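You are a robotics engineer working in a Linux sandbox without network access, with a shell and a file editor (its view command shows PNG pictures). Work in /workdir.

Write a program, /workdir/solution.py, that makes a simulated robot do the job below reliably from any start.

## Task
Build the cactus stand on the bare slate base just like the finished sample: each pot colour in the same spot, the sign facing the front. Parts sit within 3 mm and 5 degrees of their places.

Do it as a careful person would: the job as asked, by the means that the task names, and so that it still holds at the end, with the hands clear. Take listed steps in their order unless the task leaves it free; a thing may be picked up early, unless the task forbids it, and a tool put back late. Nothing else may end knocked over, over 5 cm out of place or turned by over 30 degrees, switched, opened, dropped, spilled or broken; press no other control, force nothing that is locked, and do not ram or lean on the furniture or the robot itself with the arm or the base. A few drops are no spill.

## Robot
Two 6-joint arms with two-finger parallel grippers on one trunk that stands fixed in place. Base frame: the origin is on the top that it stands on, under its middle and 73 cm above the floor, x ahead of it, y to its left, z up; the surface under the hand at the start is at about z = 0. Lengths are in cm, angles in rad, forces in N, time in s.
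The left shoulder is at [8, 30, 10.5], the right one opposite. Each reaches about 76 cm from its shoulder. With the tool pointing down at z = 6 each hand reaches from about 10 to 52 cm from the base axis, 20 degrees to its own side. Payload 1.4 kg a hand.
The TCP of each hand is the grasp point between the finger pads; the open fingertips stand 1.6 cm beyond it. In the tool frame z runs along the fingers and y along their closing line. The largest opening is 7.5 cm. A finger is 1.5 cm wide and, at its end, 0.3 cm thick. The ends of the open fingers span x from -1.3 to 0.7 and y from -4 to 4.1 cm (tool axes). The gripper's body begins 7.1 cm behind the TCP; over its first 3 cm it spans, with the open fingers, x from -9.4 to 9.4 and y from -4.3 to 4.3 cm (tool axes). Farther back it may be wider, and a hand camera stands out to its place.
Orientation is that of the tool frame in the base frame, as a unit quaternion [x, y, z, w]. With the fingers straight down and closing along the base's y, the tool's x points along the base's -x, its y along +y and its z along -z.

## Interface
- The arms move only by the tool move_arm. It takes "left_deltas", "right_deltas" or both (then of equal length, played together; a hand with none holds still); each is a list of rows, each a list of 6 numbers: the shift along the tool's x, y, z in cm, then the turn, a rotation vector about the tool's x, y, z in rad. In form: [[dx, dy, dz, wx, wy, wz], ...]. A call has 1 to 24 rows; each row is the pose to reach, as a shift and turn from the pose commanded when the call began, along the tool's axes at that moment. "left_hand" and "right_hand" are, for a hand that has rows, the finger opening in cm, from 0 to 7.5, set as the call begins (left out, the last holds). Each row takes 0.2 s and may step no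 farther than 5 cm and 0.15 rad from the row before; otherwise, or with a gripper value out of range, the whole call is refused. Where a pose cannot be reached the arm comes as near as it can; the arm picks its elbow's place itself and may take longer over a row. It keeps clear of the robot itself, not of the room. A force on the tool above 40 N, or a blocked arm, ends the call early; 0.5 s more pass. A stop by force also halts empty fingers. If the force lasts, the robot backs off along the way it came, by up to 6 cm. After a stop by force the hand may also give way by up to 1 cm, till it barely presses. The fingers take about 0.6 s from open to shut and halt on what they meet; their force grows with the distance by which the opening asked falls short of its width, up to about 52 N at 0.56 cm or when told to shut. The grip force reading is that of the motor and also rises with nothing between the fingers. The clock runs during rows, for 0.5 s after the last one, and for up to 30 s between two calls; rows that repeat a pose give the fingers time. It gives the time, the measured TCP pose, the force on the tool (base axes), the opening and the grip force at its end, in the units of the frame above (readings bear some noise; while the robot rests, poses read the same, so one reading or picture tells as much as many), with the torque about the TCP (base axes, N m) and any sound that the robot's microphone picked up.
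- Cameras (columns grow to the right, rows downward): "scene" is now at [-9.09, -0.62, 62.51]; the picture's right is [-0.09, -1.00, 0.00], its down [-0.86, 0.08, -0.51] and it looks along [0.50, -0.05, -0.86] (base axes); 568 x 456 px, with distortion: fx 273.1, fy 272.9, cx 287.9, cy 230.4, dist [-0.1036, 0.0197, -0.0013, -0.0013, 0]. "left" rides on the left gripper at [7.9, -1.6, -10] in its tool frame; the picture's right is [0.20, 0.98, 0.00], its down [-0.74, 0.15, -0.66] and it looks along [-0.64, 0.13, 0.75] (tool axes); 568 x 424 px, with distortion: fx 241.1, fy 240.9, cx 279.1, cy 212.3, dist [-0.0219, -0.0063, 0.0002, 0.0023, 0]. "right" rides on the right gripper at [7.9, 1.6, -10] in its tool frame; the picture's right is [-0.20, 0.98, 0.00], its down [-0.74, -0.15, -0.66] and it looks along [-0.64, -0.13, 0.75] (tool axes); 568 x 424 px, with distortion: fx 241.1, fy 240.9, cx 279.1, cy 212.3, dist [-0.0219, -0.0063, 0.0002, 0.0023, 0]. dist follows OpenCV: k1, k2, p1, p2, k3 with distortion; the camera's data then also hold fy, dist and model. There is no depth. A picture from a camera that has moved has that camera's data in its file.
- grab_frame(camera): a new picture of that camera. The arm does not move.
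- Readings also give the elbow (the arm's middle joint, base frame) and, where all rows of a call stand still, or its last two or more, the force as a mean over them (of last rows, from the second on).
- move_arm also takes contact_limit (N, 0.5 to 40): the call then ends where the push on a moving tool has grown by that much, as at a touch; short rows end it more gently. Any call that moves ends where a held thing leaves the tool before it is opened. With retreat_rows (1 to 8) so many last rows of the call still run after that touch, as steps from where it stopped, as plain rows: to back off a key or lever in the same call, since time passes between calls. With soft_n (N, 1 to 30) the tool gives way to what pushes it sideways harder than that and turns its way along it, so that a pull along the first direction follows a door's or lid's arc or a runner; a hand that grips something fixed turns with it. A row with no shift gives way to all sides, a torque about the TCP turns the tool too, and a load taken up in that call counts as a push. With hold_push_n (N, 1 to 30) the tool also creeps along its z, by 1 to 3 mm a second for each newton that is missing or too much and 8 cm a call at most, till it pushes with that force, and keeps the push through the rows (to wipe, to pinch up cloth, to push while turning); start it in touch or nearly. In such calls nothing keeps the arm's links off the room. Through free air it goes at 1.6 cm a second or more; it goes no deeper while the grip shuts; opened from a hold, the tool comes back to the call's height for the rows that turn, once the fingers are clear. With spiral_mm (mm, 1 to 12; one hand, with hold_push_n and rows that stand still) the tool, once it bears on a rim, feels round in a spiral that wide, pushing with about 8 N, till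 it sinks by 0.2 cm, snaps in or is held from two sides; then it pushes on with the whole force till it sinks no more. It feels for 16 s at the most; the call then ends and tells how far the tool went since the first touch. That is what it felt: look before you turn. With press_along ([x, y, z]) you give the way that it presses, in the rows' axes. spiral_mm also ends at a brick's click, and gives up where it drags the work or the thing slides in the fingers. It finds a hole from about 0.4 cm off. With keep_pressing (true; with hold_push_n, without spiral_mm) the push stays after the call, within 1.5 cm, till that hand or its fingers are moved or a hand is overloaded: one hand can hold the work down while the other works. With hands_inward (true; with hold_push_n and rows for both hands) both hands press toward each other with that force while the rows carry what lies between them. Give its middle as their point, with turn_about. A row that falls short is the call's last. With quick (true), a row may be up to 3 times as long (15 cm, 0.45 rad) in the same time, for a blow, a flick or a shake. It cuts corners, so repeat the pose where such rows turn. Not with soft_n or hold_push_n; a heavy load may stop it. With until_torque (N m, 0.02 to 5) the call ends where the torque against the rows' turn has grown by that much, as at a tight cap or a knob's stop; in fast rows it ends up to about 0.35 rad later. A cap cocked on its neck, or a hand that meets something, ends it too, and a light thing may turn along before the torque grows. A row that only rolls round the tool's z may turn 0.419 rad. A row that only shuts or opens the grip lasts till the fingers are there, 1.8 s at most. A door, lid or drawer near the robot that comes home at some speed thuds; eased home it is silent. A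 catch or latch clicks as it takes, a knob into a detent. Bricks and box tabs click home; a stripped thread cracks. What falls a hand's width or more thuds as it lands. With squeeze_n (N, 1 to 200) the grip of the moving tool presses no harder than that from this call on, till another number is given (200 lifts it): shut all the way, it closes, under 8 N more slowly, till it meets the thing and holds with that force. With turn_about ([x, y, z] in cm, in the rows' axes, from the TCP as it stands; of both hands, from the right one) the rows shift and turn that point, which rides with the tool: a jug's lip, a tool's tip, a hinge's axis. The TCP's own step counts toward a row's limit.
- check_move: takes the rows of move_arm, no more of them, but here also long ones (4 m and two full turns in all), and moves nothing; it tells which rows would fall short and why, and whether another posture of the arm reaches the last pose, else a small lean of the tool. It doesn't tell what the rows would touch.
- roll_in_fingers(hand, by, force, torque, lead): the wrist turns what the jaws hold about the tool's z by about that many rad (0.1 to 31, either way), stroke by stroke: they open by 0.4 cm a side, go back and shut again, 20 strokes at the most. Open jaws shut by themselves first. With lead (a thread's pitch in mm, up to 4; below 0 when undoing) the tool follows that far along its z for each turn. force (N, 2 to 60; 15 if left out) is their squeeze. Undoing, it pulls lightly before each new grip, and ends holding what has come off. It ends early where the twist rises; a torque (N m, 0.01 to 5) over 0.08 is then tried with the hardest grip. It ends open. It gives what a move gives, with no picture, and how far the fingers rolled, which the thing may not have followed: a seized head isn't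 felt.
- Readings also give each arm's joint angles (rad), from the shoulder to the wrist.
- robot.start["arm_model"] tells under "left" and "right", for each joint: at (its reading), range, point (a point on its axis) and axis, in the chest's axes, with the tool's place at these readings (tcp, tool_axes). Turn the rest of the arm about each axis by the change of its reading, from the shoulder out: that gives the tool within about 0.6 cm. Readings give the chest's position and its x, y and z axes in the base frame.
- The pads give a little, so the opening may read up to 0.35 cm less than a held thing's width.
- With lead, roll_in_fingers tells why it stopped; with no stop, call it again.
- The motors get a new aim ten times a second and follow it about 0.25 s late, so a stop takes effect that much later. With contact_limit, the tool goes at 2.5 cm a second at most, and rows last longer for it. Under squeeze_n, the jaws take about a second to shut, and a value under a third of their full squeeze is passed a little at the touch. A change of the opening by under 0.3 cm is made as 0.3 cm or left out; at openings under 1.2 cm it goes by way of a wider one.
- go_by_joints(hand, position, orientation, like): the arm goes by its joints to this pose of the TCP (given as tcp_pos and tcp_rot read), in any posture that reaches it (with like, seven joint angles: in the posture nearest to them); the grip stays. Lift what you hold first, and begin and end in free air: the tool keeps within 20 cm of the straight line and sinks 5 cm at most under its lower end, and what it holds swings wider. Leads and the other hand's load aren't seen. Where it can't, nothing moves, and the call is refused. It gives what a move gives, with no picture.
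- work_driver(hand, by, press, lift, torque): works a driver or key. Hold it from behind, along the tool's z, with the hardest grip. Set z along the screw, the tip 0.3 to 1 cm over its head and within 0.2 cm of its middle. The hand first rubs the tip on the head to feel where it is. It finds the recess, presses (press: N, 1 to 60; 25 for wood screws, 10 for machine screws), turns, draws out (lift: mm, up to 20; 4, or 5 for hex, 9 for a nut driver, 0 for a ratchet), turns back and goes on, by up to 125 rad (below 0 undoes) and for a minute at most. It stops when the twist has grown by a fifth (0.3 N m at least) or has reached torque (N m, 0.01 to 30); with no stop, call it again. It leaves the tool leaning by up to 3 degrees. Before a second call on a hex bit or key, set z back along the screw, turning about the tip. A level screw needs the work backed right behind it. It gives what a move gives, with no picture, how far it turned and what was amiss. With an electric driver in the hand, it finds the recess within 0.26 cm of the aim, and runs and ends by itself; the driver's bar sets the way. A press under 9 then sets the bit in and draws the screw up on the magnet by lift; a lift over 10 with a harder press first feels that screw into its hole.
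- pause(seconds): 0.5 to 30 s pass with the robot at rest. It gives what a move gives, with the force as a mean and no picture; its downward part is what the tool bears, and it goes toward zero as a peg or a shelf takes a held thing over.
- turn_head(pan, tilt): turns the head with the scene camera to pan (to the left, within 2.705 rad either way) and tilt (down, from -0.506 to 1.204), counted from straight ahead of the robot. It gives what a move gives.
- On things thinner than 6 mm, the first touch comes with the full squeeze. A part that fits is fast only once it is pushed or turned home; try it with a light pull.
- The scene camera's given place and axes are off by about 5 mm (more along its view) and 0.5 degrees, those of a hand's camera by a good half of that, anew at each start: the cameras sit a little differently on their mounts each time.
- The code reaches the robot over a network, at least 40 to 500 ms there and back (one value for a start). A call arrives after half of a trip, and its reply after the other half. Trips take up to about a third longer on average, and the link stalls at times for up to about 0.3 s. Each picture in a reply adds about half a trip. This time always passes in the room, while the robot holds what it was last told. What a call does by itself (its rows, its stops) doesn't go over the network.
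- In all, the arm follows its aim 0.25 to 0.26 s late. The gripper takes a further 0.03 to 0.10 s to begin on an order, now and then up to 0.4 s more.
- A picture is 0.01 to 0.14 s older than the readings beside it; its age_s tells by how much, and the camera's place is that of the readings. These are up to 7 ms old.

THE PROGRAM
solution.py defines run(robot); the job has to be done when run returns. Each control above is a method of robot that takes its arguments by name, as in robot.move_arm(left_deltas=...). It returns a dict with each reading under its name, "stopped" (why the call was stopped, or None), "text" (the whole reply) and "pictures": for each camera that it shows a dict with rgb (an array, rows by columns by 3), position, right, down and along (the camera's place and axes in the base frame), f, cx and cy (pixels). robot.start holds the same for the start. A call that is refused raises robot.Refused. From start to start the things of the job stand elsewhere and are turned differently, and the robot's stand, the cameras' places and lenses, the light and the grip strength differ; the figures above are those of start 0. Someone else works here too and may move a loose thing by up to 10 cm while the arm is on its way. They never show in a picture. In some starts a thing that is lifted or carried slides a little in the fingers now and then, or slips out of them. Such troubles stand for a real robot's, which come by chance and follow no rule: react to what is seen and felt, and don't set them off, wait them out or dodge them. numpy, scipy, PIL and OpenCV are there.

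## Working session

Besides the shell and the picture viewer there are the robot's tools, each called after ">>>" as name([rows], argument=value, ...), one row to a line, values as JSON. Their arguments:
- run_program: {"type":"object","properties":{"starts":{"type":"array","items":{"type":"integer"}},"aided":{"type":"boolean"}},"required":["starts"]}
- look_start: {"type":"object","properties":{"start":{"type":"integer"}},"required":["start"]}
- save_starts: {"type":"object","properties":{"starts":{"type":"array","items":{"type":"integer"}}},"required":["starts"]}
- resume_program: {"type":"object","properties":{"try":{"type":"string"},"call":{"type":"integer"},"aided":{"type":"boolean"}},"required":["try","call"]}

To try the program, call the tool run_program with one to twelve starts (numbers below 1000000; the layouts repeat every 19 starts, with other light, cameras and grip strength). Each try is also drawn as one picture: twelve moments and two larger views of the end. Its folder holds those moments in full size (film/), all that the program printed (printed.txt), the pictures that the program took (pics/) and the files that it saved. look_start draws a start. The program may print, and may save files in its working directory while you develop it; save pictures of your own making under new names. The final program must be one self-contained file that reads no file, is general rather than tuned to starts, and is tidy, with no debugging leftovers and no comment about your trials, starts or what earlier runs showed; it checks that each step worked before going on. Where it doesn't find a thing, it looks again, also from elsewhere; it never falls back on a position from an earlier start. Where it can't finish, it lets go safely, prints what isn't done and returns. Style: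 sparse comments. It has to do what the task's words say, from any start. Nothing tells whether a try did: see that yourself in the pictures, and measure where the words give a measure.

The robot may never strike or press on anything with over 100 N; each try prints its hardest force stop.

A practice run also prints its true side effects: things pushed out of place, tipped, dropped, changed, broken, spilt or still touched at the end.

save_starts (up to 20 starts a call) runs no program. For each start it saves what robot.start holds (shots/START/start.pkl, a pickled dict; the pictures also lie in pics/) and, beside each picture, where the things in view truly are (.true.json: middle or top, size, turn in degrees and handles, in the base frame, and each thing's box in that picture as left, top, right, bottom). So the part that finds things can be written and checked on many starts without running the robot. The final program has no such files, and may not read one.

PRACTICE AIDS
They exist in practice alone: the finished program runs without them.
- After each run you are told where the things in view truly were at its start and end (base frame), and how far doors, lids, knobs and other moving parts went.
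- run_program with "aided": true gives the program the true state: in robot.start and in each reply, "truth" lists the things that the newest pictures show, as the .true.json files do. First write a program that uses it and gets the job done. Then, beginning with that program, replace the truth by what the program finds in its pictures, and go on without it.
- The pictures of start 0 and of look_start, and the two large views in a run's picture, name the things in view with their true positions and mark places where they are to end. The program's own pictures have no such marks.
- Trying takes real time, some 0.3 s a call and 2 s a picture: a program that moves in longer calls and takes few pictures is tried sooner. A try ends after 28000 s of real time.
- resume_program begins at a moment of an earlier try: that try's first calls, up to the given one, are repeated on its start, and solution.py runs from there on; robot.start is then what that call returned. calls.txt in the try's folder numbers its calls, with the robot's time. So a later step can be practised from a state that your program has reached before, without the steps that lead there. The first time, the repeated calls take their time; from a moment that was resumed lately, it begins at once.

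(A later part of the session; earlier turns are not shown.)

```bash
cd /workdir && cat src/c_vision.py
```

```text
# ---------------------------------------------------------------- fitting shapes to pictures

class View:
    def __init__(self, pic):
        self.rgb = np.ascontiguousarray(pic["rgb"][..., :3]).astype(np.float32)
        self.h, self.w = self.rgb.shape[:2]
        self.f = np.array([pic["f"], pic.get("fy", pic["f"])], float)
        self.c = np.array([pic["cx"], pic["cy"]], float)
        self.dist = np.array(pic.get("dist", np.zeros(5)), float)
        self.told = pose(pic["position"], frame(pic["right"], pic["down"], pic["along"]))
        self.T = self.told.copy()

    def pixels(self, Q):
        """Pixels of points in the camera's frame; far off the picture if they are behind it."""
        z = np.maximum(Q[..., 2], 1e-3)
        x, y = Q[..., 0] / z, Q[..., 1] / z
        k1, k2, p1, p2, k3 = self.dist
        r = np.minimum(x * x + y * y, 3.0)
        g = 1 + r * (k1 + r * (k2 + r * k3))
        u = x * g + 2 * p1 * x * y + p2 * (r + 2 * x * x)
        v = y * g + 2 * p2 * x * y + p1 * (r + 2 * y * y)
        uv = np.stack([u, v], -1) * self.f + self.c
        return np.where((Q[..., 2:] > 0.5) & (r[..., None] < 3.0), uv, -1e4)

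    def project(self, P):
        return self.pixels(apply(inv(self.T), P))

    def rays(self, uv):
        K = np.array([[self.f[0], 0, self.c[0]], [0, self.f[1], self.c[1]], [0, 0, 1]])
        n = cv2.undistortPoints(np.asarray(uv, float).reshape(-1, 1, 2), K, self.dist)[:, 0]
        return unit(np.c_[n, np.ones(len(n))]) @ self.T[:3, :3].T

    def on_level(self, uv, z):
        d = self.rays(uv)
        return self.T[:3, 3] + d * ((z - self.T[2, 3]) / d[:, 2])[:, None]

    def inside(self, uv, edge=3):
        return (uv[..., 0] > edge) & (uv[..., 0] < self.w - 1 - edge) & \
               (uv[..., 1] > edge) & (uv[..., 1] < self.h - 1 - edge)

    def sample(self, uv, image=None):
        image = self.rgb if image is None else image
        m = np.asarray(uv, np.float32).reshape(-1, 2)
        n = len(m)
        m = np.pad(m, ((0, -n % 512 or 512), (0, 0))).reshape(-1, 512, 2)
        out = cv2.remap(image, m, None, cv2.INTER_LINEAR, borderMode=cv2.BORDER_REPLICATE)
        return out.reshape((-1,) + image.shape[2:])[:n].reshape(np.shape(uv)[:-1] + image.shape[2:])


class Body:
    """A shape at a pose in the room, or in the camera's frame if it rides with the hand."""

    def __init__(self, shape, T, info=None, rides=False, name=""):
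        self.shape, self.T, self.info, self.rides, self.name = shape, T, info, rides, name
        self.seen = self.shown = 0

    def in_camera(self, view):
        return self.T if self.rides else inv(view.T) @ self.T

    def in_room(self, view):
        return view.T @ self.T if self.rides else self.T


def hidden(view, Q, bodies, own=None, margin=0.1):
    """Which of the points Q (camera's frame) lie behind one of the bodies."""
    out = np.zeros(len(Q), bool)
    for b in bodies:
        if not len(b.shape.planes) or not len(Q):
            continue
        M = inv(b.in_camera(view))
        grow = -0.02 if b is own else margin + b.shape.halo
        d = apply(M, Q) - M[:3, 3]
        length = np.linalg.norm(d, axis=1)
        to = b.shape.centre - M[:3, 3]
        near = np.linalg.norm(np.cross(d, to), axis=1) < (b.shape.radius + 2 * abs(grow)) * length
        idx = np.flatnonzero(near & ~out)
        if not len(idx):
            continue
        N, off = b.shape.planes[..., :3], b.shape.planes[..., 3]
        start = N @ M[:3, 3] + off - grow
        slope = np.einsum("spk,nk->nsp", N, d[idx])
        slope = np.where(np.abs(slope) < 1e-9, 1e-9, slope)
        t = -start / slope
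        enter = np.where(slope < 0, t, 0).max(2)
        leave = np.where(slope > 0, t, 9).min(2)
        stop = 1 - (0.03 if b is own else 2.5 * grow) / length[idx]
        out[idx] = ((enter < leave) & (enter < stop[:, None])).any(1)
    return out


def outline(view, body, bodies, margin=0.1):
    """The body's edge points that the view shows: places, tangents, outward ways and kinds."""
    C = body.in_camera(view)
    eye = inv(C)[:3, 3]
    P, D, N1, N2, kind, ids = body.shape.points(eye)
    look = unit(eye - P)
    f1, f2 = (N1 * look).sum(1), (N2 * look).sum(1)
    front, both = np.maximum(f1, f2) > 0.04, np.minimum(f1, f2) > 0.03
    keep = np.select([kind == SOLID, kind == LIMB], [front, front & (np.minimum(f1, f2) < -0.02)], f1 > 0.15)
    first = ((f1 >= f2) | ((kind != SOLID) & (kind != LIMB)))[:, None]
    face, out = np.where(first, N1, N2), np.where(first, N2, N1)
    out = unit(out - (out * face).sum(1)[:, None] * face)
    kind = np.where((kind == SOLID) & both, CREASE, np.where(kind == RIM, SOLID, kind))
    depth = np.linalg.norm(eye - P, axis=1)
    Q = apply(C, P)
    uv = view.pixels(Q)
    along = (view.pixels(Q + 0.01 * D @ C[:3, :3].T) - uv) / 0.01
    keep &= view.inside(uv) & (np.linalg.norm(along, axis=1) > 0.25 * view.f[0] / depth)
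    idx = np.flatnonzero(keep)
    idx = idx[~hidden(view, Q[idx], bodies, body, margin)]
    P, Q, uv, along = P[idx], Q[idx], uv[idx], along[idx]
    size = np.linalg.norm(along, axis=1) * body.shape.step
    t = unit(along)
    n = np.c_[t[:, 1], -t[:, 0]]
    away = view.pixels(Q + 0.01 * out[idx] @ C[:3, :3].T) - uv
    n *= np.where((away * n).sum(1) < 0, -1, 1)[:, None]
    return dict(P=P, uv=uv, t=t, n=n, kind=kind[idx], size=size, ids=ids[idx])


def own_colour(view, body, e):
    """The body's colour as this camera shows it, as a unit vector."""
    m = unit(body.shape.colour)
    k = e["kind"] <= DARK
    c = view.sample(e["uv"][k] - 2.5 * e["n"][k])
    c = unit(c[c.sum(1) > 90])
    for width in (0.13, 0.08, 0.06):
        near = c[np.linalg.norm(c - m, axis=1) < width]
        if len(near) >= 8:
            m = unit(np.median(near, 0))
    return m


def edge_strength(view, body, e, reach):
    """How much each place across each edge point looks like that edge."""
    s = np.arange(-reach - 3, reach + 3.01, 0.5)
    uv = e["uv"][:, None] + s[None, :, None] * e["n"][:, None]
    side = e["t"][:, None] * np.clip(e["size"] / 3, 0.5, 1.5)[:, None, None]
    I = (view.sample(uv) + view.sample(uv + side) + view.sample(uv - side)) / 3
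    G = ndimage.gaussian_filter1d(I, 1.6, axis=1, order=1) * 2
    I = ndimage.gaussian_filter1d(I, 1.6, axis=1)
    m = own_colour(view, body, e)
    off = I - (I @ m)[..., None] * m
    angle = np.linalg.norm(off, axis=2) / (np.linalg.norm(I, axis=2) + 15)
    inner, outer = np.roll(angle, 4, 1), np.roll(angle, -4, 1)
    mine = 1 / (1 + (inner / 0.09) ** 4)
    rise = (G * unit(np.roll(off, -5, 1) - np.roll(off, 5, 1))).sum(2)
    bright = G @ m
    kind = e["kind"][:, None]
    S = np.select(
        [kind == SOLID, kind == CREASE, kind == DARK, kind == WARM],
        [2.5 * rise * mine * np.clip((outer - inner) / 0.04, 0, 1),
         0.5 * np.abs(bright) * mine / (1 + (outer / 0.12) ** 4),
         -bright * mine,
         1.5 * (G @ np.array([0.7, 0.0, -0.7]))],
        np.linalg.norm(G, axis=2))
    S = np.where(view.inside(uv, 1), np.maximum(S, 0), 0)
    return s[6:-6], S[:, 6:-6]


def edge_offsets(s, S, width):
    peak = (S[:, 1:-1] >= S[:, :-2]) & (S[:, 1:-1] > S[:, 2:])
    score = np.where(peak, np.minimum(S[:, 1:-1], 25 + 0.2 * S[:, 1:-1]), 0) * np.exp(-0.5 * (s[1:-1] / width) ** 2)
    k = score.argmax(1) + 1
    i = np.arange(len(S))
    a, b, c = S[i, k - 1], S[i, k], S[i, k + 1]
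    frac = 0.5 * (a - c) / np.minimum(a - 2 * b + c, -1e-6)
    return s[k] + 0.5 * np.clip(frac, -0.5, 0.5), np.where(score.max(1) > 0, b, 0)


def edge_slopes(view, body, e):
    """Pixels that each edge point moves outward per nudge of the body and of the camera."""
    C = body.in_camera(view)
    Q = apply(C, e["P"])
    g = np.stack([((view.pixels(Q + 0.001 * a) - e["uv"]) * e["n"]).sum(1) for a in np.eye(3)], 1) / 0.001
    gb = g @ C[:3, :3]
    return np.c_[gb, np.cross(e["P"], gb)], -np.c_[g, np.cross(Q, g)]


def fit(view, bodies, others=(), cam_info=None, reaches=(8, 5, 3, 2, 2), origin=None):
    """Moves the camera (if cam_info is given) and the bodies that have an info onto the picture's edges."""
    everything = list(bodies) + list(others)
    free = [b for b in bodies if b.info is not None]
    n = 6 * len(free) + 6
    means = [view.T.copy()] + [b.T.copy() for b in free]
    if origin is not None:
        means[int(cam_info is None)] = origin
    prior = np.zeros((n, n))
    for k, info in enumerate([np.eye(6) * 1e12 if cam_info is None else cam_info] + [b.info for b in free]):
        prior[6 * k:6 * k + 6, 6 * k:6 * k + 6] = info
    H = prior
    for reach in reaches:
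        rows, offs, weights, owners = [], [], [], []
        for b in bodies:
            e = outline(view, b, everything, 0.06 + 0.02 * reach)
            b.shown, b.seen, b.edges = len(e["P"]), 0, e
            if not b.shown:
                continue
            d, strength = edge_offsets(*edge_strength(view, b, e, reach), 0.6 * reach + 0.3)
            Jb, Jc = edge_slopes(view, b, e)
            J = np.zeros((len(d), n))
            if not b.rides:
                J[:, :6] = Jc
            if b in free:
                k = 6 + 6 * free.index(b)
                J[:, k:k + 6] = Jb
            w = np.where(strength > 2.5, strength ** 2 / (strength ** 2 + 64), 0) * np.minimum(e["size"] / 3, 1.5)
            e["d"], e["w"] = d, w * np.where(e["kind"] == CREASE, 0.5, 1)
            rows.append(J), offs.append(d), weights.append(e["w"]), owners.append(b)
        if not rows:
            break
        J, d, w = np.vstack(rows), np.concatenate(offs), np.concatenate(weights)
        back = np.concatenate([gap(T, M) for T, M in zip([view.T] + [b.T for b in free], means)])
        x = np.zeros(n)
        for scale in np.array([1, 0.7, 0.5, 0.35, 0.3, 0.25, 0.25]) * reach:
            W = w / (1 + ((d - J @ x) / scale) ** 2) ** 2 / (0.3 * reach) ** 2
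            H = prior + J.T @ (J * W[:, None])
            x = np.linalg.solve(H, J.T @ (W * d) + prior @ back)
        view.T = nudge(view.T, x[:6])
        for k, b in enumerate(free):
            b.T = nudge(b.T, x[6 * k + 6:6 * k + 12])
        for b, Jb in zip(owners, rows):
            e = b.edges
            e["d"] = e["d"] - Jb @ x
            e["good"] = (np.abs(e["d"]) < 0.9) & (e["w"] > 0)
            b.seen = int(e["good"].sum())
    cov = np.linalg.inv(H)
    view.cov = cov[:6, :6]
    for k, b in enumerate(free):
        b.cov = cov[6 * k + 6:6 * k + 12, 6 * k + 6:6 * k + 12]


def seek(view, bodies, others, info, move_camera, reach=24, rounds=2):
    """Coarse search for the camera's pose, or the first body's, within what info allows."""
    rng = np.random.default_rng(0)
    everything = list(bodies) + list(others)
    start = (view.T if move_camera else bodies[0].T).copy()
    for _ in range(rounds):
        Js, Ss = [], []
        for b in bodies:
            e = outline(view, b, everything, 0.25)
            if len(e["P"]):
                s, S = edge_strength(view, b, e, reach)
                Js.append(edge_slopes(view, b, e)[1 if move_camera else 0])
                Ss.append(S / (S + 10) * np.minimum(e["size"] / 3, 1.5)[:, None])
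        if not Js:
            return
        J, S = np.vstack(Js), np.vstack(Ss)
        pick = rng.permutation(len(J))[:300]
        J, S = J[pick], S[pick]
        back = gap(view.T if move_camera else bodies[0].T, start)
        mean, cov = np.zeros(6), np.linalg.inv(info)
        for blur in np.geomspace(reach / 5, 0.8, 7):
            B = np.pad(ndimage.gaussian_filter1d(S, 2 * blur, axis=1) * (1 + blur / 1.5), ((0, 0), (1, 1)))
            X = rng.multivariate_normal(mean, cov, 1200, method="cholesky")
            k = np.clip(np.round((X @ J.T + reach) * 2).astype(int) + 1, 0, B.shape[1] - 1)
            score = B[np.arange(len(J)), k].sum(1) - 0.5 * np.einsum("ni,ij,nj->n", X - back, info, X - back)
            best = X[np.argsort(-score)[:30]]
            mean = best[:10].mean(0)
            cov = 1.5 * np.cov(best.T) + 0.05 * cov
        if move_camera:
            view.T = nudge(view.T, mean)
        else:
            bodies[0].T = nudge(bodies[0].T, mean)
        reach = max(8, reach // 2)


def match(bodies):
    return sum(b.seen for b in bodies) / max(sum(b.shown for b in bodies), 1)


def search(view, bodies, others, info, move_camera, enough=0.8, tries=6, reach=24):
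    """Fits the camera or the first body, from more and more starting points; gives the best match."""
    rng = np.random.default_rng(1)
    holder = view if move_camera else bodies[0]
    start, best = holder.T.copy(), (-1, None)
    if not move_camera:
        holder.info = info
    for k in range(tries + 1):
        holder.T = nudge(start, rng.multivariate_normal(np.zeros(6), np.linalg.inv(info)) * (k > 1))
        if k:
            seek(view, bodies, others, info, move_camera, reach, 2 + (reach > 30))
        fit(view, bodies, others, info if move_camera else None, origin=start)
        best = max(best, (match(bodies) * min(1, sum(b.shown for b in bodies) / 30), holder.T), key=lambda b: b[0])
        if best[0] >= enough:
            return best[0]
    holder.T = best[1]
    fit(view, bodies, others, info if move_camera else None, (2, 2), start)
    return best[0]
```

```bash
cd /workdir && cat src/d_arm.py src/e_room.py
```

```text
# ---------------------------------------------------------------- an arm

JOINTS = [0, 1, 3, 4, 5, 6]
FRICTION = np.array([0.007, 0.017, 0.015, 0.011, 0.012, 0.011])
SCATTER = np.array([0.0025, 0.003, 0.004, 0.003, 0.0025, 0.0025])
PLAY = np.array([0.18, 0.05, 0.02, 0.02, 0.1, 0.065]) * DEG
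# What the motors don't read: joint offsets, sag under gravity, the tool's seat and the foot's seat.
USUAL = np.r_[np.zeros(6), np.array([0, 0.2, -0.15, 1.6, 2.8, -1]) * DEG, 0.24, 0, -0.1, np.zeros(9)]
UNUSUAL = np.r_[np.array([1, 1, 1, 3, 3, 3, 0.01, 0.5, 0.5, 1.5, 1.5, 1]) * DEG, [0.08] * 3, [0.4 * DEG] * 3,
                0.6, 0.6, 0.08, 0.002, 0.002, 0.015]


class Trouble(Exception):
    pass


class Stopped(Trouble):
    pass


class Arm:
    def __init__(self, robot, name):
        self.robot, self.name, self.side = robot, name, 1 if name == "right" else -1
        start = robot.start
        model = start["arm_model"][name]
        chest = pose(start["chest position"], frame(*start["chest axes"]))
        self.zero, self.limits = np.array(model["at"])[JOINTS], np.array(model["range"])[JOINTS]
        self.points = apply(chest, np.array(model["point"])[JOINTS])
        self.axes = unit(np.array(model["axis"])[JOINTS]) @ chest[:3, :3].T
        self.home = chest @ pose(model["tcp"], frame(*model["tool_axes"]))
        self.errors, self.friction, self.play = USUAL.copy(), FRICTION.copy(), np.zeros(6)
        self.read(start)
        self.mount = inv(self.told) @ View(start["pictures"][name]).told
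        self.aim, self.aim_known = self.motor.copy(), False
        self.lens = View(start["pictures"][name])
        self.opening, self.load = self.width, None

    def read(self, reply):
        get = {key[len(self.name) + 1:]: value for key, value in reply.items() if key.startswith(self.name)}
        self.told = pose(get["tcp_pos"], Rotation.from_quat(get["tcp_rot"]).as_matrix())
        self.width, self.force = get["gripper_width"], np.array(get["contact_force"], float)
        q = np.array(get["joint angles"])[JOINTS]
        T, J = self.jacobian(q)
        w = np.array([0.05, 0.05, 0.05, 1, 1, 1])
        J, e = J * w[:, None], self.miss(T, self.told) * w
        self.motor = q + np.linalg.solve(J.T @ J + np.eye(6), J.T @ e)
        self.torque = np.array(get["wrist_torque"])  #DEBUG

    @property
    def q(self):
        """The joints' angles, which trail the motors' by their play."""
        return self.motor - PLAY * self.play

    # kinematics

    def chain(self, q):
        R, p = np.eye(3), np.zeros(3)
        axes, points = np.empty((6, 3)), np.empty((6, 3))
        for i in range(6):
            axes[i], points[i] = R @ self.axes[i], R @ self.points[i] + p
            R = R @ rot(self.axes[i] * (q[i] - self.zero[i]))
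            p = points[i] - R @ self.points[i]
        return pose(p, R) @ self.home, axes, points

    def jacobian(self, q):
        T, axes, points = self.chain(q)
        return T, np.vstack([np.cross(axes, T[:3, 3] - points).T, axes.T])

    @staticmethod
    def miss(T, goal):
        return np.r_[goal[:3, 3] - T[:3, 3], rotvec(goal[:3, :3] @ T[:3, :3].T)]

    def tool_at(self, q, errors=None):
        """Where the tool truly is at these joint angles."""
        errors = self.errors if errors is None else errors
        T, axes, points = self.chain(q)
        lever = np.zeros(6)
        for mass, at, last in ((0.5, points[2], 2), (0.5, points[3], 3), (1.0, T[:3, 3] - 10 * T[:3, 2], 6)):
            d = at - points[:last]
            lever[:last] += mass * (d[:, 0] * axes[:last, 1] - d[:, 1] * axes[:last, 0]) / 30
        T = self.chain(q + errors[:6] + errors[6:12] * lever)[0]
        return pose(errors[18:21], rot(errors[21:])) @ nudge(T, errors[12:18])

    @property
    def tool(self):
        return self.tool_at(self.q)

    def solve(self, goal, q=None, margin=0.035):
        """Joint angles that put the tool at goal, and by how much (cm) they miss it."""
        if q is None:
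            away = goal[:3, 3] - 14 * goal[:3, 2] - self.points[0]
            turn = np.arctan2(away[1], away[0])
            roll = wrap(turn - np.arctan2(-goal[0, 1], goal[1, 1]))
            q = np.array([self.side * turn, 0.1, 1.7, 1.1, 1.57, self.side * roll])
        low, high = self.limits[:, 0] + margin, self.limits[:, 1] - margin
        q, w = np.clip(q, low, high), np.array([1, 1, 1, 8, 8, 8])
        for _ in range(25):
            J, e = self.jacobian(q)[1] * w[:, None], self.miss(self.tool_at(q), goal) * w
            step = np.linalg.solve(J.T @ J + 0.2 * np.eye(6), J.T @ e)
            J = J * ~((q <= low) & (step < 0) | (q >= high) & (step > 0))
            step = np.linalg.solve(J.T @ J + 0.2 * np.eye(6), J.T @ e)
            q = np.clip(q + step * min(1, 0.4 / (np.abs(step).max() + 1e-9)), low, high)
            if np.abs(step).max() < 3e-4:
                break
        return q, np.linalg.norm(e)

    # motion

    def jump(self, q):
        T = self.chain(q)[0]
        self.read(self.robot.go_by_joints(hand=self.name, position=T[:3, 3].tolist(),
                                          orientation=Rotation.from_matrix(T[:3, :3]).as_quat().tolist(),
                                          like=np.insert(q, 2, 0.0).tolist()))
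        self.aim, self.aim_known = q.copy(), True

    def send(self, aims, opening=None, **options):
        """Gives the motors these aims, a row each."""
        rows = [self.aim]
        for q in aims:
            step = gap(self.chain(rows[-1])[0], self.chain(q)[0])
            parts = 1 + int(max(np.linalg.norm(step[:3]) / 4.3, np.linalg.norm(step[3:]) / 0.125))
            rows += list(np.linspace(rows[-1], q, parts + 1)[1:])
        if opening is not None:
            self.opening = options[self.name + "_hand"] = float(opening)
        for k in range(1, len(rows), 24):
            part, origin, motor = rows[k:k + 24], self.chain(self.aim)[0], self.motor
            options[self.name + "_deltas"] = [gap(origin, self.chain(q)[0]).tolist() for q in part]
            reply = self.robot.move_arm(**options)
            self.read(reply)
            for q in part[:-1] + [None]:
                moved = self.motor if q is None else np.clip(motor, q - self.friction, q + self.friction)
                self.play, motor = np.clip(self.play + (moved - motor) / PLAY, -1, 1), moved
            self.aim = part[-1].copy()
            if reply["stopped"] or np.abs(self.aim - self.motor).max() > 0.25:
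                self.aim, self.aim_known = self.motor.copy(), False
                raise Stopped(f"the {self.name} arm stopped: {reply['stopped'] or 'it fell short'}")

    def follow(self, path, opening=None, **options):
        """Takes the joints along a path, leading each by its play and friction."""
        at, motor, aims = self.q, self.motor, []
        for q in path:
            way = np.sign(q - at) * (np.abs(q - at) > 0.0015)
            at, motor = np.where(way, q, at), np.where(way, q + way * PLAY, motor)
            aims.append(np.clip(motor + way * self.friction, self.limits[:, 0] + 0.008, self.limits[:, 1] - 0.008))
        self.send(aims, opening, **options)

    def line(self, goal, start=None, q=None, pace=1.5):
        """Joint path that takes the tool straight to goal and eases in; None if it is out of reach."""
        start, q = self.tool if start is None else start, self.q if q is None else q
        d = gap(start, goal)
        n = 2 + int(max(np.linalg.norm(d[:3]), np.linalg.norm(d[3:]) * 20) / pace)
        path = []
        for s in 1 - (1 - np.arange(1, n + 1) / n) ** 1.5:
            q, off = self.solve(nudge(start, s * d), q)
            if off > 0.25:
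                return None
            path.append(q)
        return path

    def glide(self, goal, pace=1.5, opening=None):
        path = self.line(goal, pace=pace)
        if path is None:
            raise Trouble(f"the {self.name} hand can't reach there")
        self.follow(path, opening)

    def error(self, goal, where):
        """The shift and turn that would bring the tool to goal, at the pose where and along its axes."""
        return gap(where, goal @ inv(self.tool) @ where)

    def correct(self, error, where, tolerance):
        """One small step, by those joints that do more good than their jerks do harm."""
        _, axes, points = self.chain(self.q)
        R = where[:3, :3]
        J = np.hstack([np.cross(axes, where[:3, 3] - points) @ R, axes @ R]).T / tolerance[:, None]
        e, noise = error / tolerance, (J ** 2).sum(0) * SCATTER ** 2
        best = (np.inf, None)
        for used in itertools.product((False, True), repeat=6):
            used, step = np.array(used), np.zeros(6)
            if used.any():
                A = J[:, used]
                step[used] = np.linalg.solve(A.T @ A + 2500 * np.eye(used.sum()), A.T @ e)
                free = np.clip(self.q + step, self.limits[:, 0] + 0.02, self.limits[:, 1] - 0.02) - self.q
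                step = np.where(used, free, 0)
                best = min(best, (((e - J @ step) ** 2).sum() + noise[used].sum(), step), key=lambda b: b[0])
        self.step(best[1])

    def step(self, step):
        way, before, idle = np.sign(step), self.motor, 0.6 * (self.aim - self.motor)
        step = step + PLAY * (way - self.play) * np.abs(way)
        self.send([before + np.where(way, step + way * self.friction, np.clip(idle, -self.friction / 2, self.friction / 2))])
        lag = (self.aim - self.motor) * way
        learn = np.where((self.motor - before) * way > 0.0015, 0.15, 0.5) * np.abs(way)
        self.friction = np.clip(self.friction + learn * (lag - self.friction), 0.6 * FRICTION, 1.6 * FRICTION)
        STEPS.append((self.name, step, self.motor - before, self.aim - before, idle))  #DEBUG

    def settle(self, goal, where, tolerance, steps=8):
        """Brings the tool to goal within tolerance (cm and degrees, at the pose where)."""
        tolerance = np.array(tolerance, float) * [1, 1, 1, DEG, DEG, DEG]
        for k in range(steps + 1):
            error = self.error(goal, where)
            size = np.abs(error / tolerance).max()
            if size < 1 + 0.08 * k or k == steps:
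                note("settle", self, k=k, e=error * [1, 1, 1, 57, 57, 57])  #DEBUG
                return size
            self.correct(error, where, tolerance)

    def grip(self, opening, **options):
        self.send([self.motor], opening, **options)

    def picture(self):
        view = View(self.robot.grab_frame(camera=self.name)["pictures"][self.name])
        view.T = self.tool @ self.mount
        return view

    def fingers(self):
        return Body(gripper_shape(self.side, round(self.width, 2)), inv(self.mount), rides=True)

    def as_body(self):
        """The hand and forearm where they are now, as something to keep clear of and to see past."""
        T = self.tool
        S = copy.copy(gripper_shape(self.side, round(self.width, 2)))
        balls = arm_points(self, self.q, self.width, None)
        balls = balls[(balls[:, 3] > 1) | (np.arange(len(balls)) % 7 == 0)]
        P = apply(inv(T), balls[:, :3])
        S.blocks = np.c_[P, P, np.maximum(balls[:, 3], 1.0)]
        S.radius = np.linalg.norm(P - S.centre, axis=1).max() + 4
        return Body(S, T)


# ---------------------------------------------------------------- keeping clear of things

@functools.lru_cache(64)
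def hand_points(opening):
    """Points that cover the hand, in the tool's frame, each with a radius."""
    fingers, body = Shape((1, 1, 1)), Shape((1, 1, 1))
    fingers.solids = gripper_shape(1, opening).solids[:4]
    body.box((-9.3, 6.3), (-4.2, 4.2), (-10, -7.4))
    body.solids.append(np.array([(x, y, z) for x, z in ((6.3, -7.4), (9.4, -8.6), (11, -10.3), (7.9, -13.2))
                                 for y in (-4, 4)], float))
    wrist = [(0, 0, z, 4.0) for z in (-12, -15, -18)]
    return np.vstack([np.pad(fingers.skin(0.7), ((0, 0), (0, 1))),
                      np.pad(body.skin(1.2), ((0, 0), (0, 1)), constant_values=0.2), wrist])


@functools.lru_cache(64)
def load_points(shape):
    return shape.skin(0.6)


def post_shape(radius, height):
    S = block_shape((-radius, radius), (-radius, radius), (0, height))
    S.blocks = np.array([[0, 0, 0, 0, 0, max(height - radius, 0), radius]], float)
    return S


def distance(points, bodies):
    """Least distance from balls (x, y, z, radius) to the bodies' blocks."""
    least = 6.0
    for b in bodies:
        P = (points[:, :3] - b.T[:3, 3]) @ b.T[:3, :3]
        near = np.linalg.norm(P - b.shape.centre, axis=1) - points[:, 3] < b.shape.radius + least
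        if near.any():
            B, P = b.shape.blocks, P[near, None]
            out = np.maximum(B[:, :3] - P, P - B[:, 3:6])
            d = np.linalg.norm(np.maximum(out, 0), axis=2) + np.minimum(out.max(2), 0)
            least = min(least, (d - B[:, 6] - points[near, 3:]).min())
    return least


def arm_points(arm, q, opening, load):
    """Balls that cover the hand, the forearm and a load (shape, pose in the tool's frame)."""
    T, joints = arm.tool_at(q), arm.chain(q)[2]
    balls = hand_points(round(opening, 1))
    if load is not None:
        balls = np.vstack([balls, np.pad(apply(load[1], load_points(load[0])), ((0, 0), (0, 1)))])
    links = np.vstack([np.linspace(joints[2], joints[3], 8), (joints[3] + joints[4]) / 2, joints[4]])
    return np.vstack([np.c_[apply(T, balls[:, :3]), balls[:, 3]], np.c_[links, np.full(len(links), 4.0)]])


def clearance(arm, q, bodies, opening, load=None, floor=0.0):
    balls = arm_points(arm, q, opening, load)
    return min(distance(balls, bodies), (balls[:, 2] - balls[:, 3]).min() - floor)


def resample(arm, corners, step, turn):
    """Joint path through corners in steps of about so many cm or rad, slow at both ends."""
    path = np.vstack([corners[:1]] + [np.linspace(a, b, 9)[1:] for a, b in zip(corners, corners[1:])])
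    poses = [arm.chain(q)[0] for q in path]
    gaps = np.array([gap(a, b) for a, b in zip(poses, poses[1:])])
    length = np.maximum(np.linalg.norm(gaps[:, :3], axis=1) / step, np.linalg.norm(gaps[:, 3:], axis=1) / turn)
    length = np.r_[0, np.cumsum(length + 1e-6)]
    n = int(length[-1]) + 3
    pace = np.minimum(1, np.minimum(np.arange(1, n + 1) / 2, np.arange(n, 0, -1) / 3))
    at = np.cumsum(pace) / pace.sum() * length[-1]
    return np.array([np.interp(at, length, path[:, j]) for j in range(6)]).T


def route(arm, start, goal, bodies, opening, load, margin):
    """Corners of a joint path from start to goal that keeps the margin, over the top if need be."""
    def room(q):
        return clearance(arm, q, bodies, opening, load)

    def climb(q, height, back):
        T, out = arm.tool_at(q), [q]
        rise = height - T[2, 3]
        for s in np.linspace(0, 1, 2 + int(rise / 4))[1:] if rise > 0.5 else ():
            way = EZ - back * (T[:3, 2] - T[2, 2] * EZ)
            out.append(arm.solve(shifted(T, s * rise * way), out[-1])[0])
        return out

    ends = [(arm.tool_at(q)[:3, 3], room(q)) for q in (start, goal)]
    top = max(p[2] for p, _ in ends)
    best = (-9, None)
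    for height in [0, top, top + 3] + [h for h in (12, 15, 18, 21, 24, 28, 32) if h > top + 4]:
        for back in (0, 0.7) if height else (0,):
            corners = climb(start, height, back) + climb(goal, height, back)[::-1]
            worst = 9
            for q in resample(arm, corners, 1.2, 0.08):
                at = arm.tool_at(q)[:3, 3]
                need = min([margin] + [0.7 * free - 0.1 + 0.1 * np.linalg.norm(at - p) for p, free in ends])
                worst = min(worst, room(q) - need)
                if worst < best[0]:
                    break
            if worst >= 0:
                return corners
            best = max(best, (worst, corners), key=lambda b: b[0])
    return best[1] if best[0] > -0.5 * margin else None
```

```bash
cd /workdir && cat src/f_calib.py src/g_note.py src/h_bench.py
```

```text
# ---------------------------------------------------------------- calibration

def looking_at(arm, target, axes, span, below=20 * DEG):
    """Tool pose whose camera has the target at that span, below the fingers."""
    ray = axes @ arm.mount[:3, :3] @ np.array([0, -np.sin(below), np.cos(below)])
    return pose(target - span * ray - axes @ arm.mount[:3, 3], axes)


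def seat_camera(arm, views):
    """Finds where the camera sits, from how it shows the fingers."""
    found = []
    for view in views:
        fingers = arm.fingers()
        if search(view, [fingers], (), spread(0.3, 0.05), False, 0.7, 2, 14) > 0.5:
            found.append(fingers.T[:3, 3])
    if found:
        arm.mount = inv(pose(np.median(found, 0), arm.mount[:3, :3].T))


class Calibration:
    """Fits an arm's errors to where its camera was seen to be over the base."""
    NOISE = np.diag(np.r_[[0.04] * 3, [0.12 * DEG] * 3] ** 2)

    def __init__(self, arm, base):
        self.arm, self.base, self.shots, self.H = arm, base.copy(), [], np.diag(1 / UNUSUAL ** 2)

    def slopes(self, q):
        T, *near = [inv(self.base) @ self.arm.tool_at(q, self.arm.errors + d) @ self.arm.mount
                    for d in np.eye(25, 24, -1) * 1e-5]
        return T, np.array([gap(T, N) for N in near]).T / 1e-5

    def doubt(self, q):
        J = self.slopes(q)[1]
        return J @ np.linalg.solve(self.H, J.T) + self.NOISE

    def choose(self, candidates, count):
        slopes, H, chosen = [self.slopes(q)[1] for q in candidates], self.H.copy(), []
        W = np.linalg.inv(self.NOISE)
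        for _ in range(min(count, len(candidates))):
            gain = [-np.inf if k in chosen else np.linalg.slogdet(H + J.T @ W @ J)[1] for k, J in enumerate(slopes)]
            chosen.append(int(np.argmax(gain)))
            H += slopes[chosen[-1]].T @ W @ slopes[chosen[-1]]
        return [candidates[k] for k in chosen]

    def add(self, camera, cov):
        self.shots.append((self.arm.q, camera, np.linalg.inv(cov + self.NOISE)))
        for again in (0, 1, 1):
            self.H, pull, self.misfits = np.diag(1 / UNUSUAL ** 2), (USUAL - self.arm.errors) / UNUSUAL ** 2, []
            for q, seen, W in self.shots:
                T, J = self.slopes(q)
                e = gap(T, seen)
                self.misfits.append(np.sqrt(e @ W @ e))
                W = W / (1 + (self.misfits[-1] / 8) ** 2 * again)
                self.H, pull = self.H + J.T @ W @ J, pull + J.T @ W @ e
            self.arm.errors = self.arm.errors + np.linalg.solve(self.H, pull)


#DEBUG>
import pickle, time
np.set_printoptions(precision=2, suppress=True, linewidth=200)
LOG = []; STEPS = []; OUT = open('log.txt', 'w')
def note(tag, arm=None, view=None, bodies=(), **kw):
    rec = dict(tag=tag, kw=kw, arm=arm and arm.name)
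    if arm is not None:
        rec.update(q=arm.q.copy(), aim=arm.aim.copy(), tool=arm.tool, mount=arm.mount.copy(), width=arm.width, play=arm.play.copy(), errors=arm.errors.copy(), force=arm.force, torque=arm.torque, motor=arm.motor.copy())
    if view is not None:
        rec.update(rgb=view.rgb.astype(np.uint8), cam=(view.f, view.c, view.dist, view.told, view.T.copy()),
                   bodies=[(b.name, b.T.copy(), b.rides, b.seen, b.shown) for b in bodies], load=arm and arm.load and (arm.load.name, arm.load.T.copy()))
    LOG.append(rec)
    def f(v):
        try: return np.array2string(np.asarray(v, float).round(2), separator=',').replace(' ', '')
        except Exception: return str(v)
    print(len(LOG) - 1, tag, arm.name[0] if arm else '', *[f'{k}={f(v)}' for k, v in kw.items()], file=OUT, flush=True)
def dump():
    pickle.dump(LOG, open('log.pkl', 'wb')); pickle.dump(STEPS, open('steps.pkl', 'wb'))
#<DEBUG


# ---------------------------------------------------------------- the bench: what is where, and getting about

class Bench:
    def __init__(self, robot):
        self.robot = robot
        self.arms = self.left, self.right = Arm(robot, "left"), Arm(robot, "right")
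        self.things, self.calibrated = {}, []
        self.furniture = [Body(post_shape(2.6, 70), pose()), Body(post_shape(4.2, 8), pose())]
        for arm in self.arms:
            foot = flat_pose(*arm.points[0, :2], 0)
            self.furniture += [Body(post_shape(5.5, 18), foot), Body(block_shape((-4, 4), (-10, 10), (0, 0.5)), foot)]

    def obstacles(self, *skip):
        return self.furniture + [b for b in self.things.values() if b not in skip]

    def other(self, arm):
        return self.arms[arm is self.left]

    def travel(self, arm, goal, margin=1.5, opening=None, alone=True):
        """Goes to joint angles around everything known; if alone, the other arm is parked first."""
        if alone:
            self.park(self.other(arm))
        load = arm.load and (arm.load.shape, arm.mount @ arm.load.T)
        bodies = self.obstacles() + [self.other(arm).as_body()]
        corners = route(arm, arm.q, goal, bodies, max(arm.width, opening or 0), load, margin)
        if corners is None:
            raise Trouble(f"no free way for the {arm.name} hand")
        if not arm.aim_known:
            arm.jump(arm.motor)
        arm.follow(resample(arm, corners, *((2.5, 0.09) if load else (3.5, 0.11))), opening)

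    def vantage(self, arm, subjects, spans, hiders=(), margin=2.5):
        """Joint angles at which the camera, with open fingers, tells most about where the subjects are."""
        partner = self.other(arm).as_body()
        fingers = Body(gripper_shape(arm.side, 7.5), inv(arm.mount), rides=True)
        scene = list(dict.fromkeys([fingers, partner, *subjects, *hiders, *self.things.values()]))
        centre = np.mean([apply(b.T, b.shape.centre) for b in subjects], 0)
        away, view, best = centre - arm.points[0], copy.copy(arm.lens), (np.inf, None)
        for turn, lean, span in itertools.product(range(-100, 101, 20), (15, 30, 45), spans):
            axes = tool_axes(np.arctan2(away[1], away[0]) + turn * DEG, lean * DEG)
            q, off = arm.solve(looking_at(arm, centre, axes, span, 16 * DEG), margin=0.08)
            if off > 3 or clearance(arm, q, self.obstacles(), 7.5, floor=3) < margin \
                    or clearance(arm, q, [partner], 7.5) < 5:
                continue
            view.T, cost = arm.tool_at(q) @ arm.mount, 0.002 * np.abs(q - arm.q).max()
            for b in subjects:
                e = outline(view, b, scene, 0.5)
                J = edge_slopes(view, b, e)[0] * (np.minimum(e["size"] / 3, 1.5) * np.where(e["kind"] == CREASE, 0.2, 1))[:, None] ** 0.5
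                doubt = np.diag(np.linalg.inv(J.T @ J + spread(1, 10)))
                cost += np.sqrt(doubt[:3].sum() + 16 * doubt[3:].sum() * (b.shape is not POT))
            best = min(best, (cost, q), key=lambda b: b[0])
        return best[1]

    @staticmethod
    def rest(arm):
        return np.array([-0.85, -0.35, 1.75, 1.45, 1.57, 0.0])

    def park(self, arm):
        if np.abs(arm.q - self.rest(arm)).max() > 0.2:
            self.travel(arm, self.rest(arm), 2.0, alone=False)

    def clear_view(self):
        for arm in self.arms:
            back = arm.solve(pose(arm.points[0] * [1, 1, 0] + [22, 0, 15], tool_axes(0, 5 * DEG)), arm.q)[0]
            arm.follow(resample(arm, [arm.q, back, self.rest(arm)], 3.5, 0.11))
            arm.jump(self.rest(arm))

    def calibrate(self, arm):
        base = self.things["base"]
        cal, centre = Calibration(arm, base.T), apply(base.T, BASE_TOP * EZ)
        away = centre - arm.points[0]
        heading, candidates = np.arctan2(away[1], away[0]), []
        for turn, lean, bend, span in itertools.product((0, -45, 45, -95, 95), (-10, 10, 30), (5, 25, 40), (19, 25)):
            axes = rot(EZ * heading) @ rot(-EY * bend * DEG) @ tool_axes(turn * DEG, lean * DEG)
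            goal = looking_at(arm, centre, axes, span)
            if goal[2, 3] > 7:
                q, off = arm.solve(goal, margin=0.1)
                if off < 0.1 and clearance(arm, q, self.obstacles(), 7.5, floor=2.5) > 3:
                    candidates.append(q)
        plan, views = cal.choose(candidates, 8), []
        while plan:
            q = plan.pop(int(np.argmin([np.abs(q - arm.q).max() for q in plan])))
            self.travel(arm, q, 3.0, 7.5)
            view = arm.picture()
            if not views:
                seat_camera(arm, [view])
                view.T = arm.tool @ arm.mount
            views.append(view)
            info = np.linalg.inv(cal.doubt(arm.q) * 1.5 + np.linalg.inv(spread(0.1, 0.3)))
            others = [arm.fingers()] + [b for b in self.things.values() if b is not base]
            score = search(view, [base], others, info, True, 0.85, 12, 24 if len(cal.shots) > 2 else 48)
            if score > 0.7:
                cal.add(inv(base.T) @ view.T, view.cov)
            note("calibrate", arm, view, [base], score=score, misfits=cal.shots and cal.misfits)
        if len(cal.shots) < 4:
            raise Trouble("the base isn't where it was seen")
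        self.calibrated.append(arm)
```

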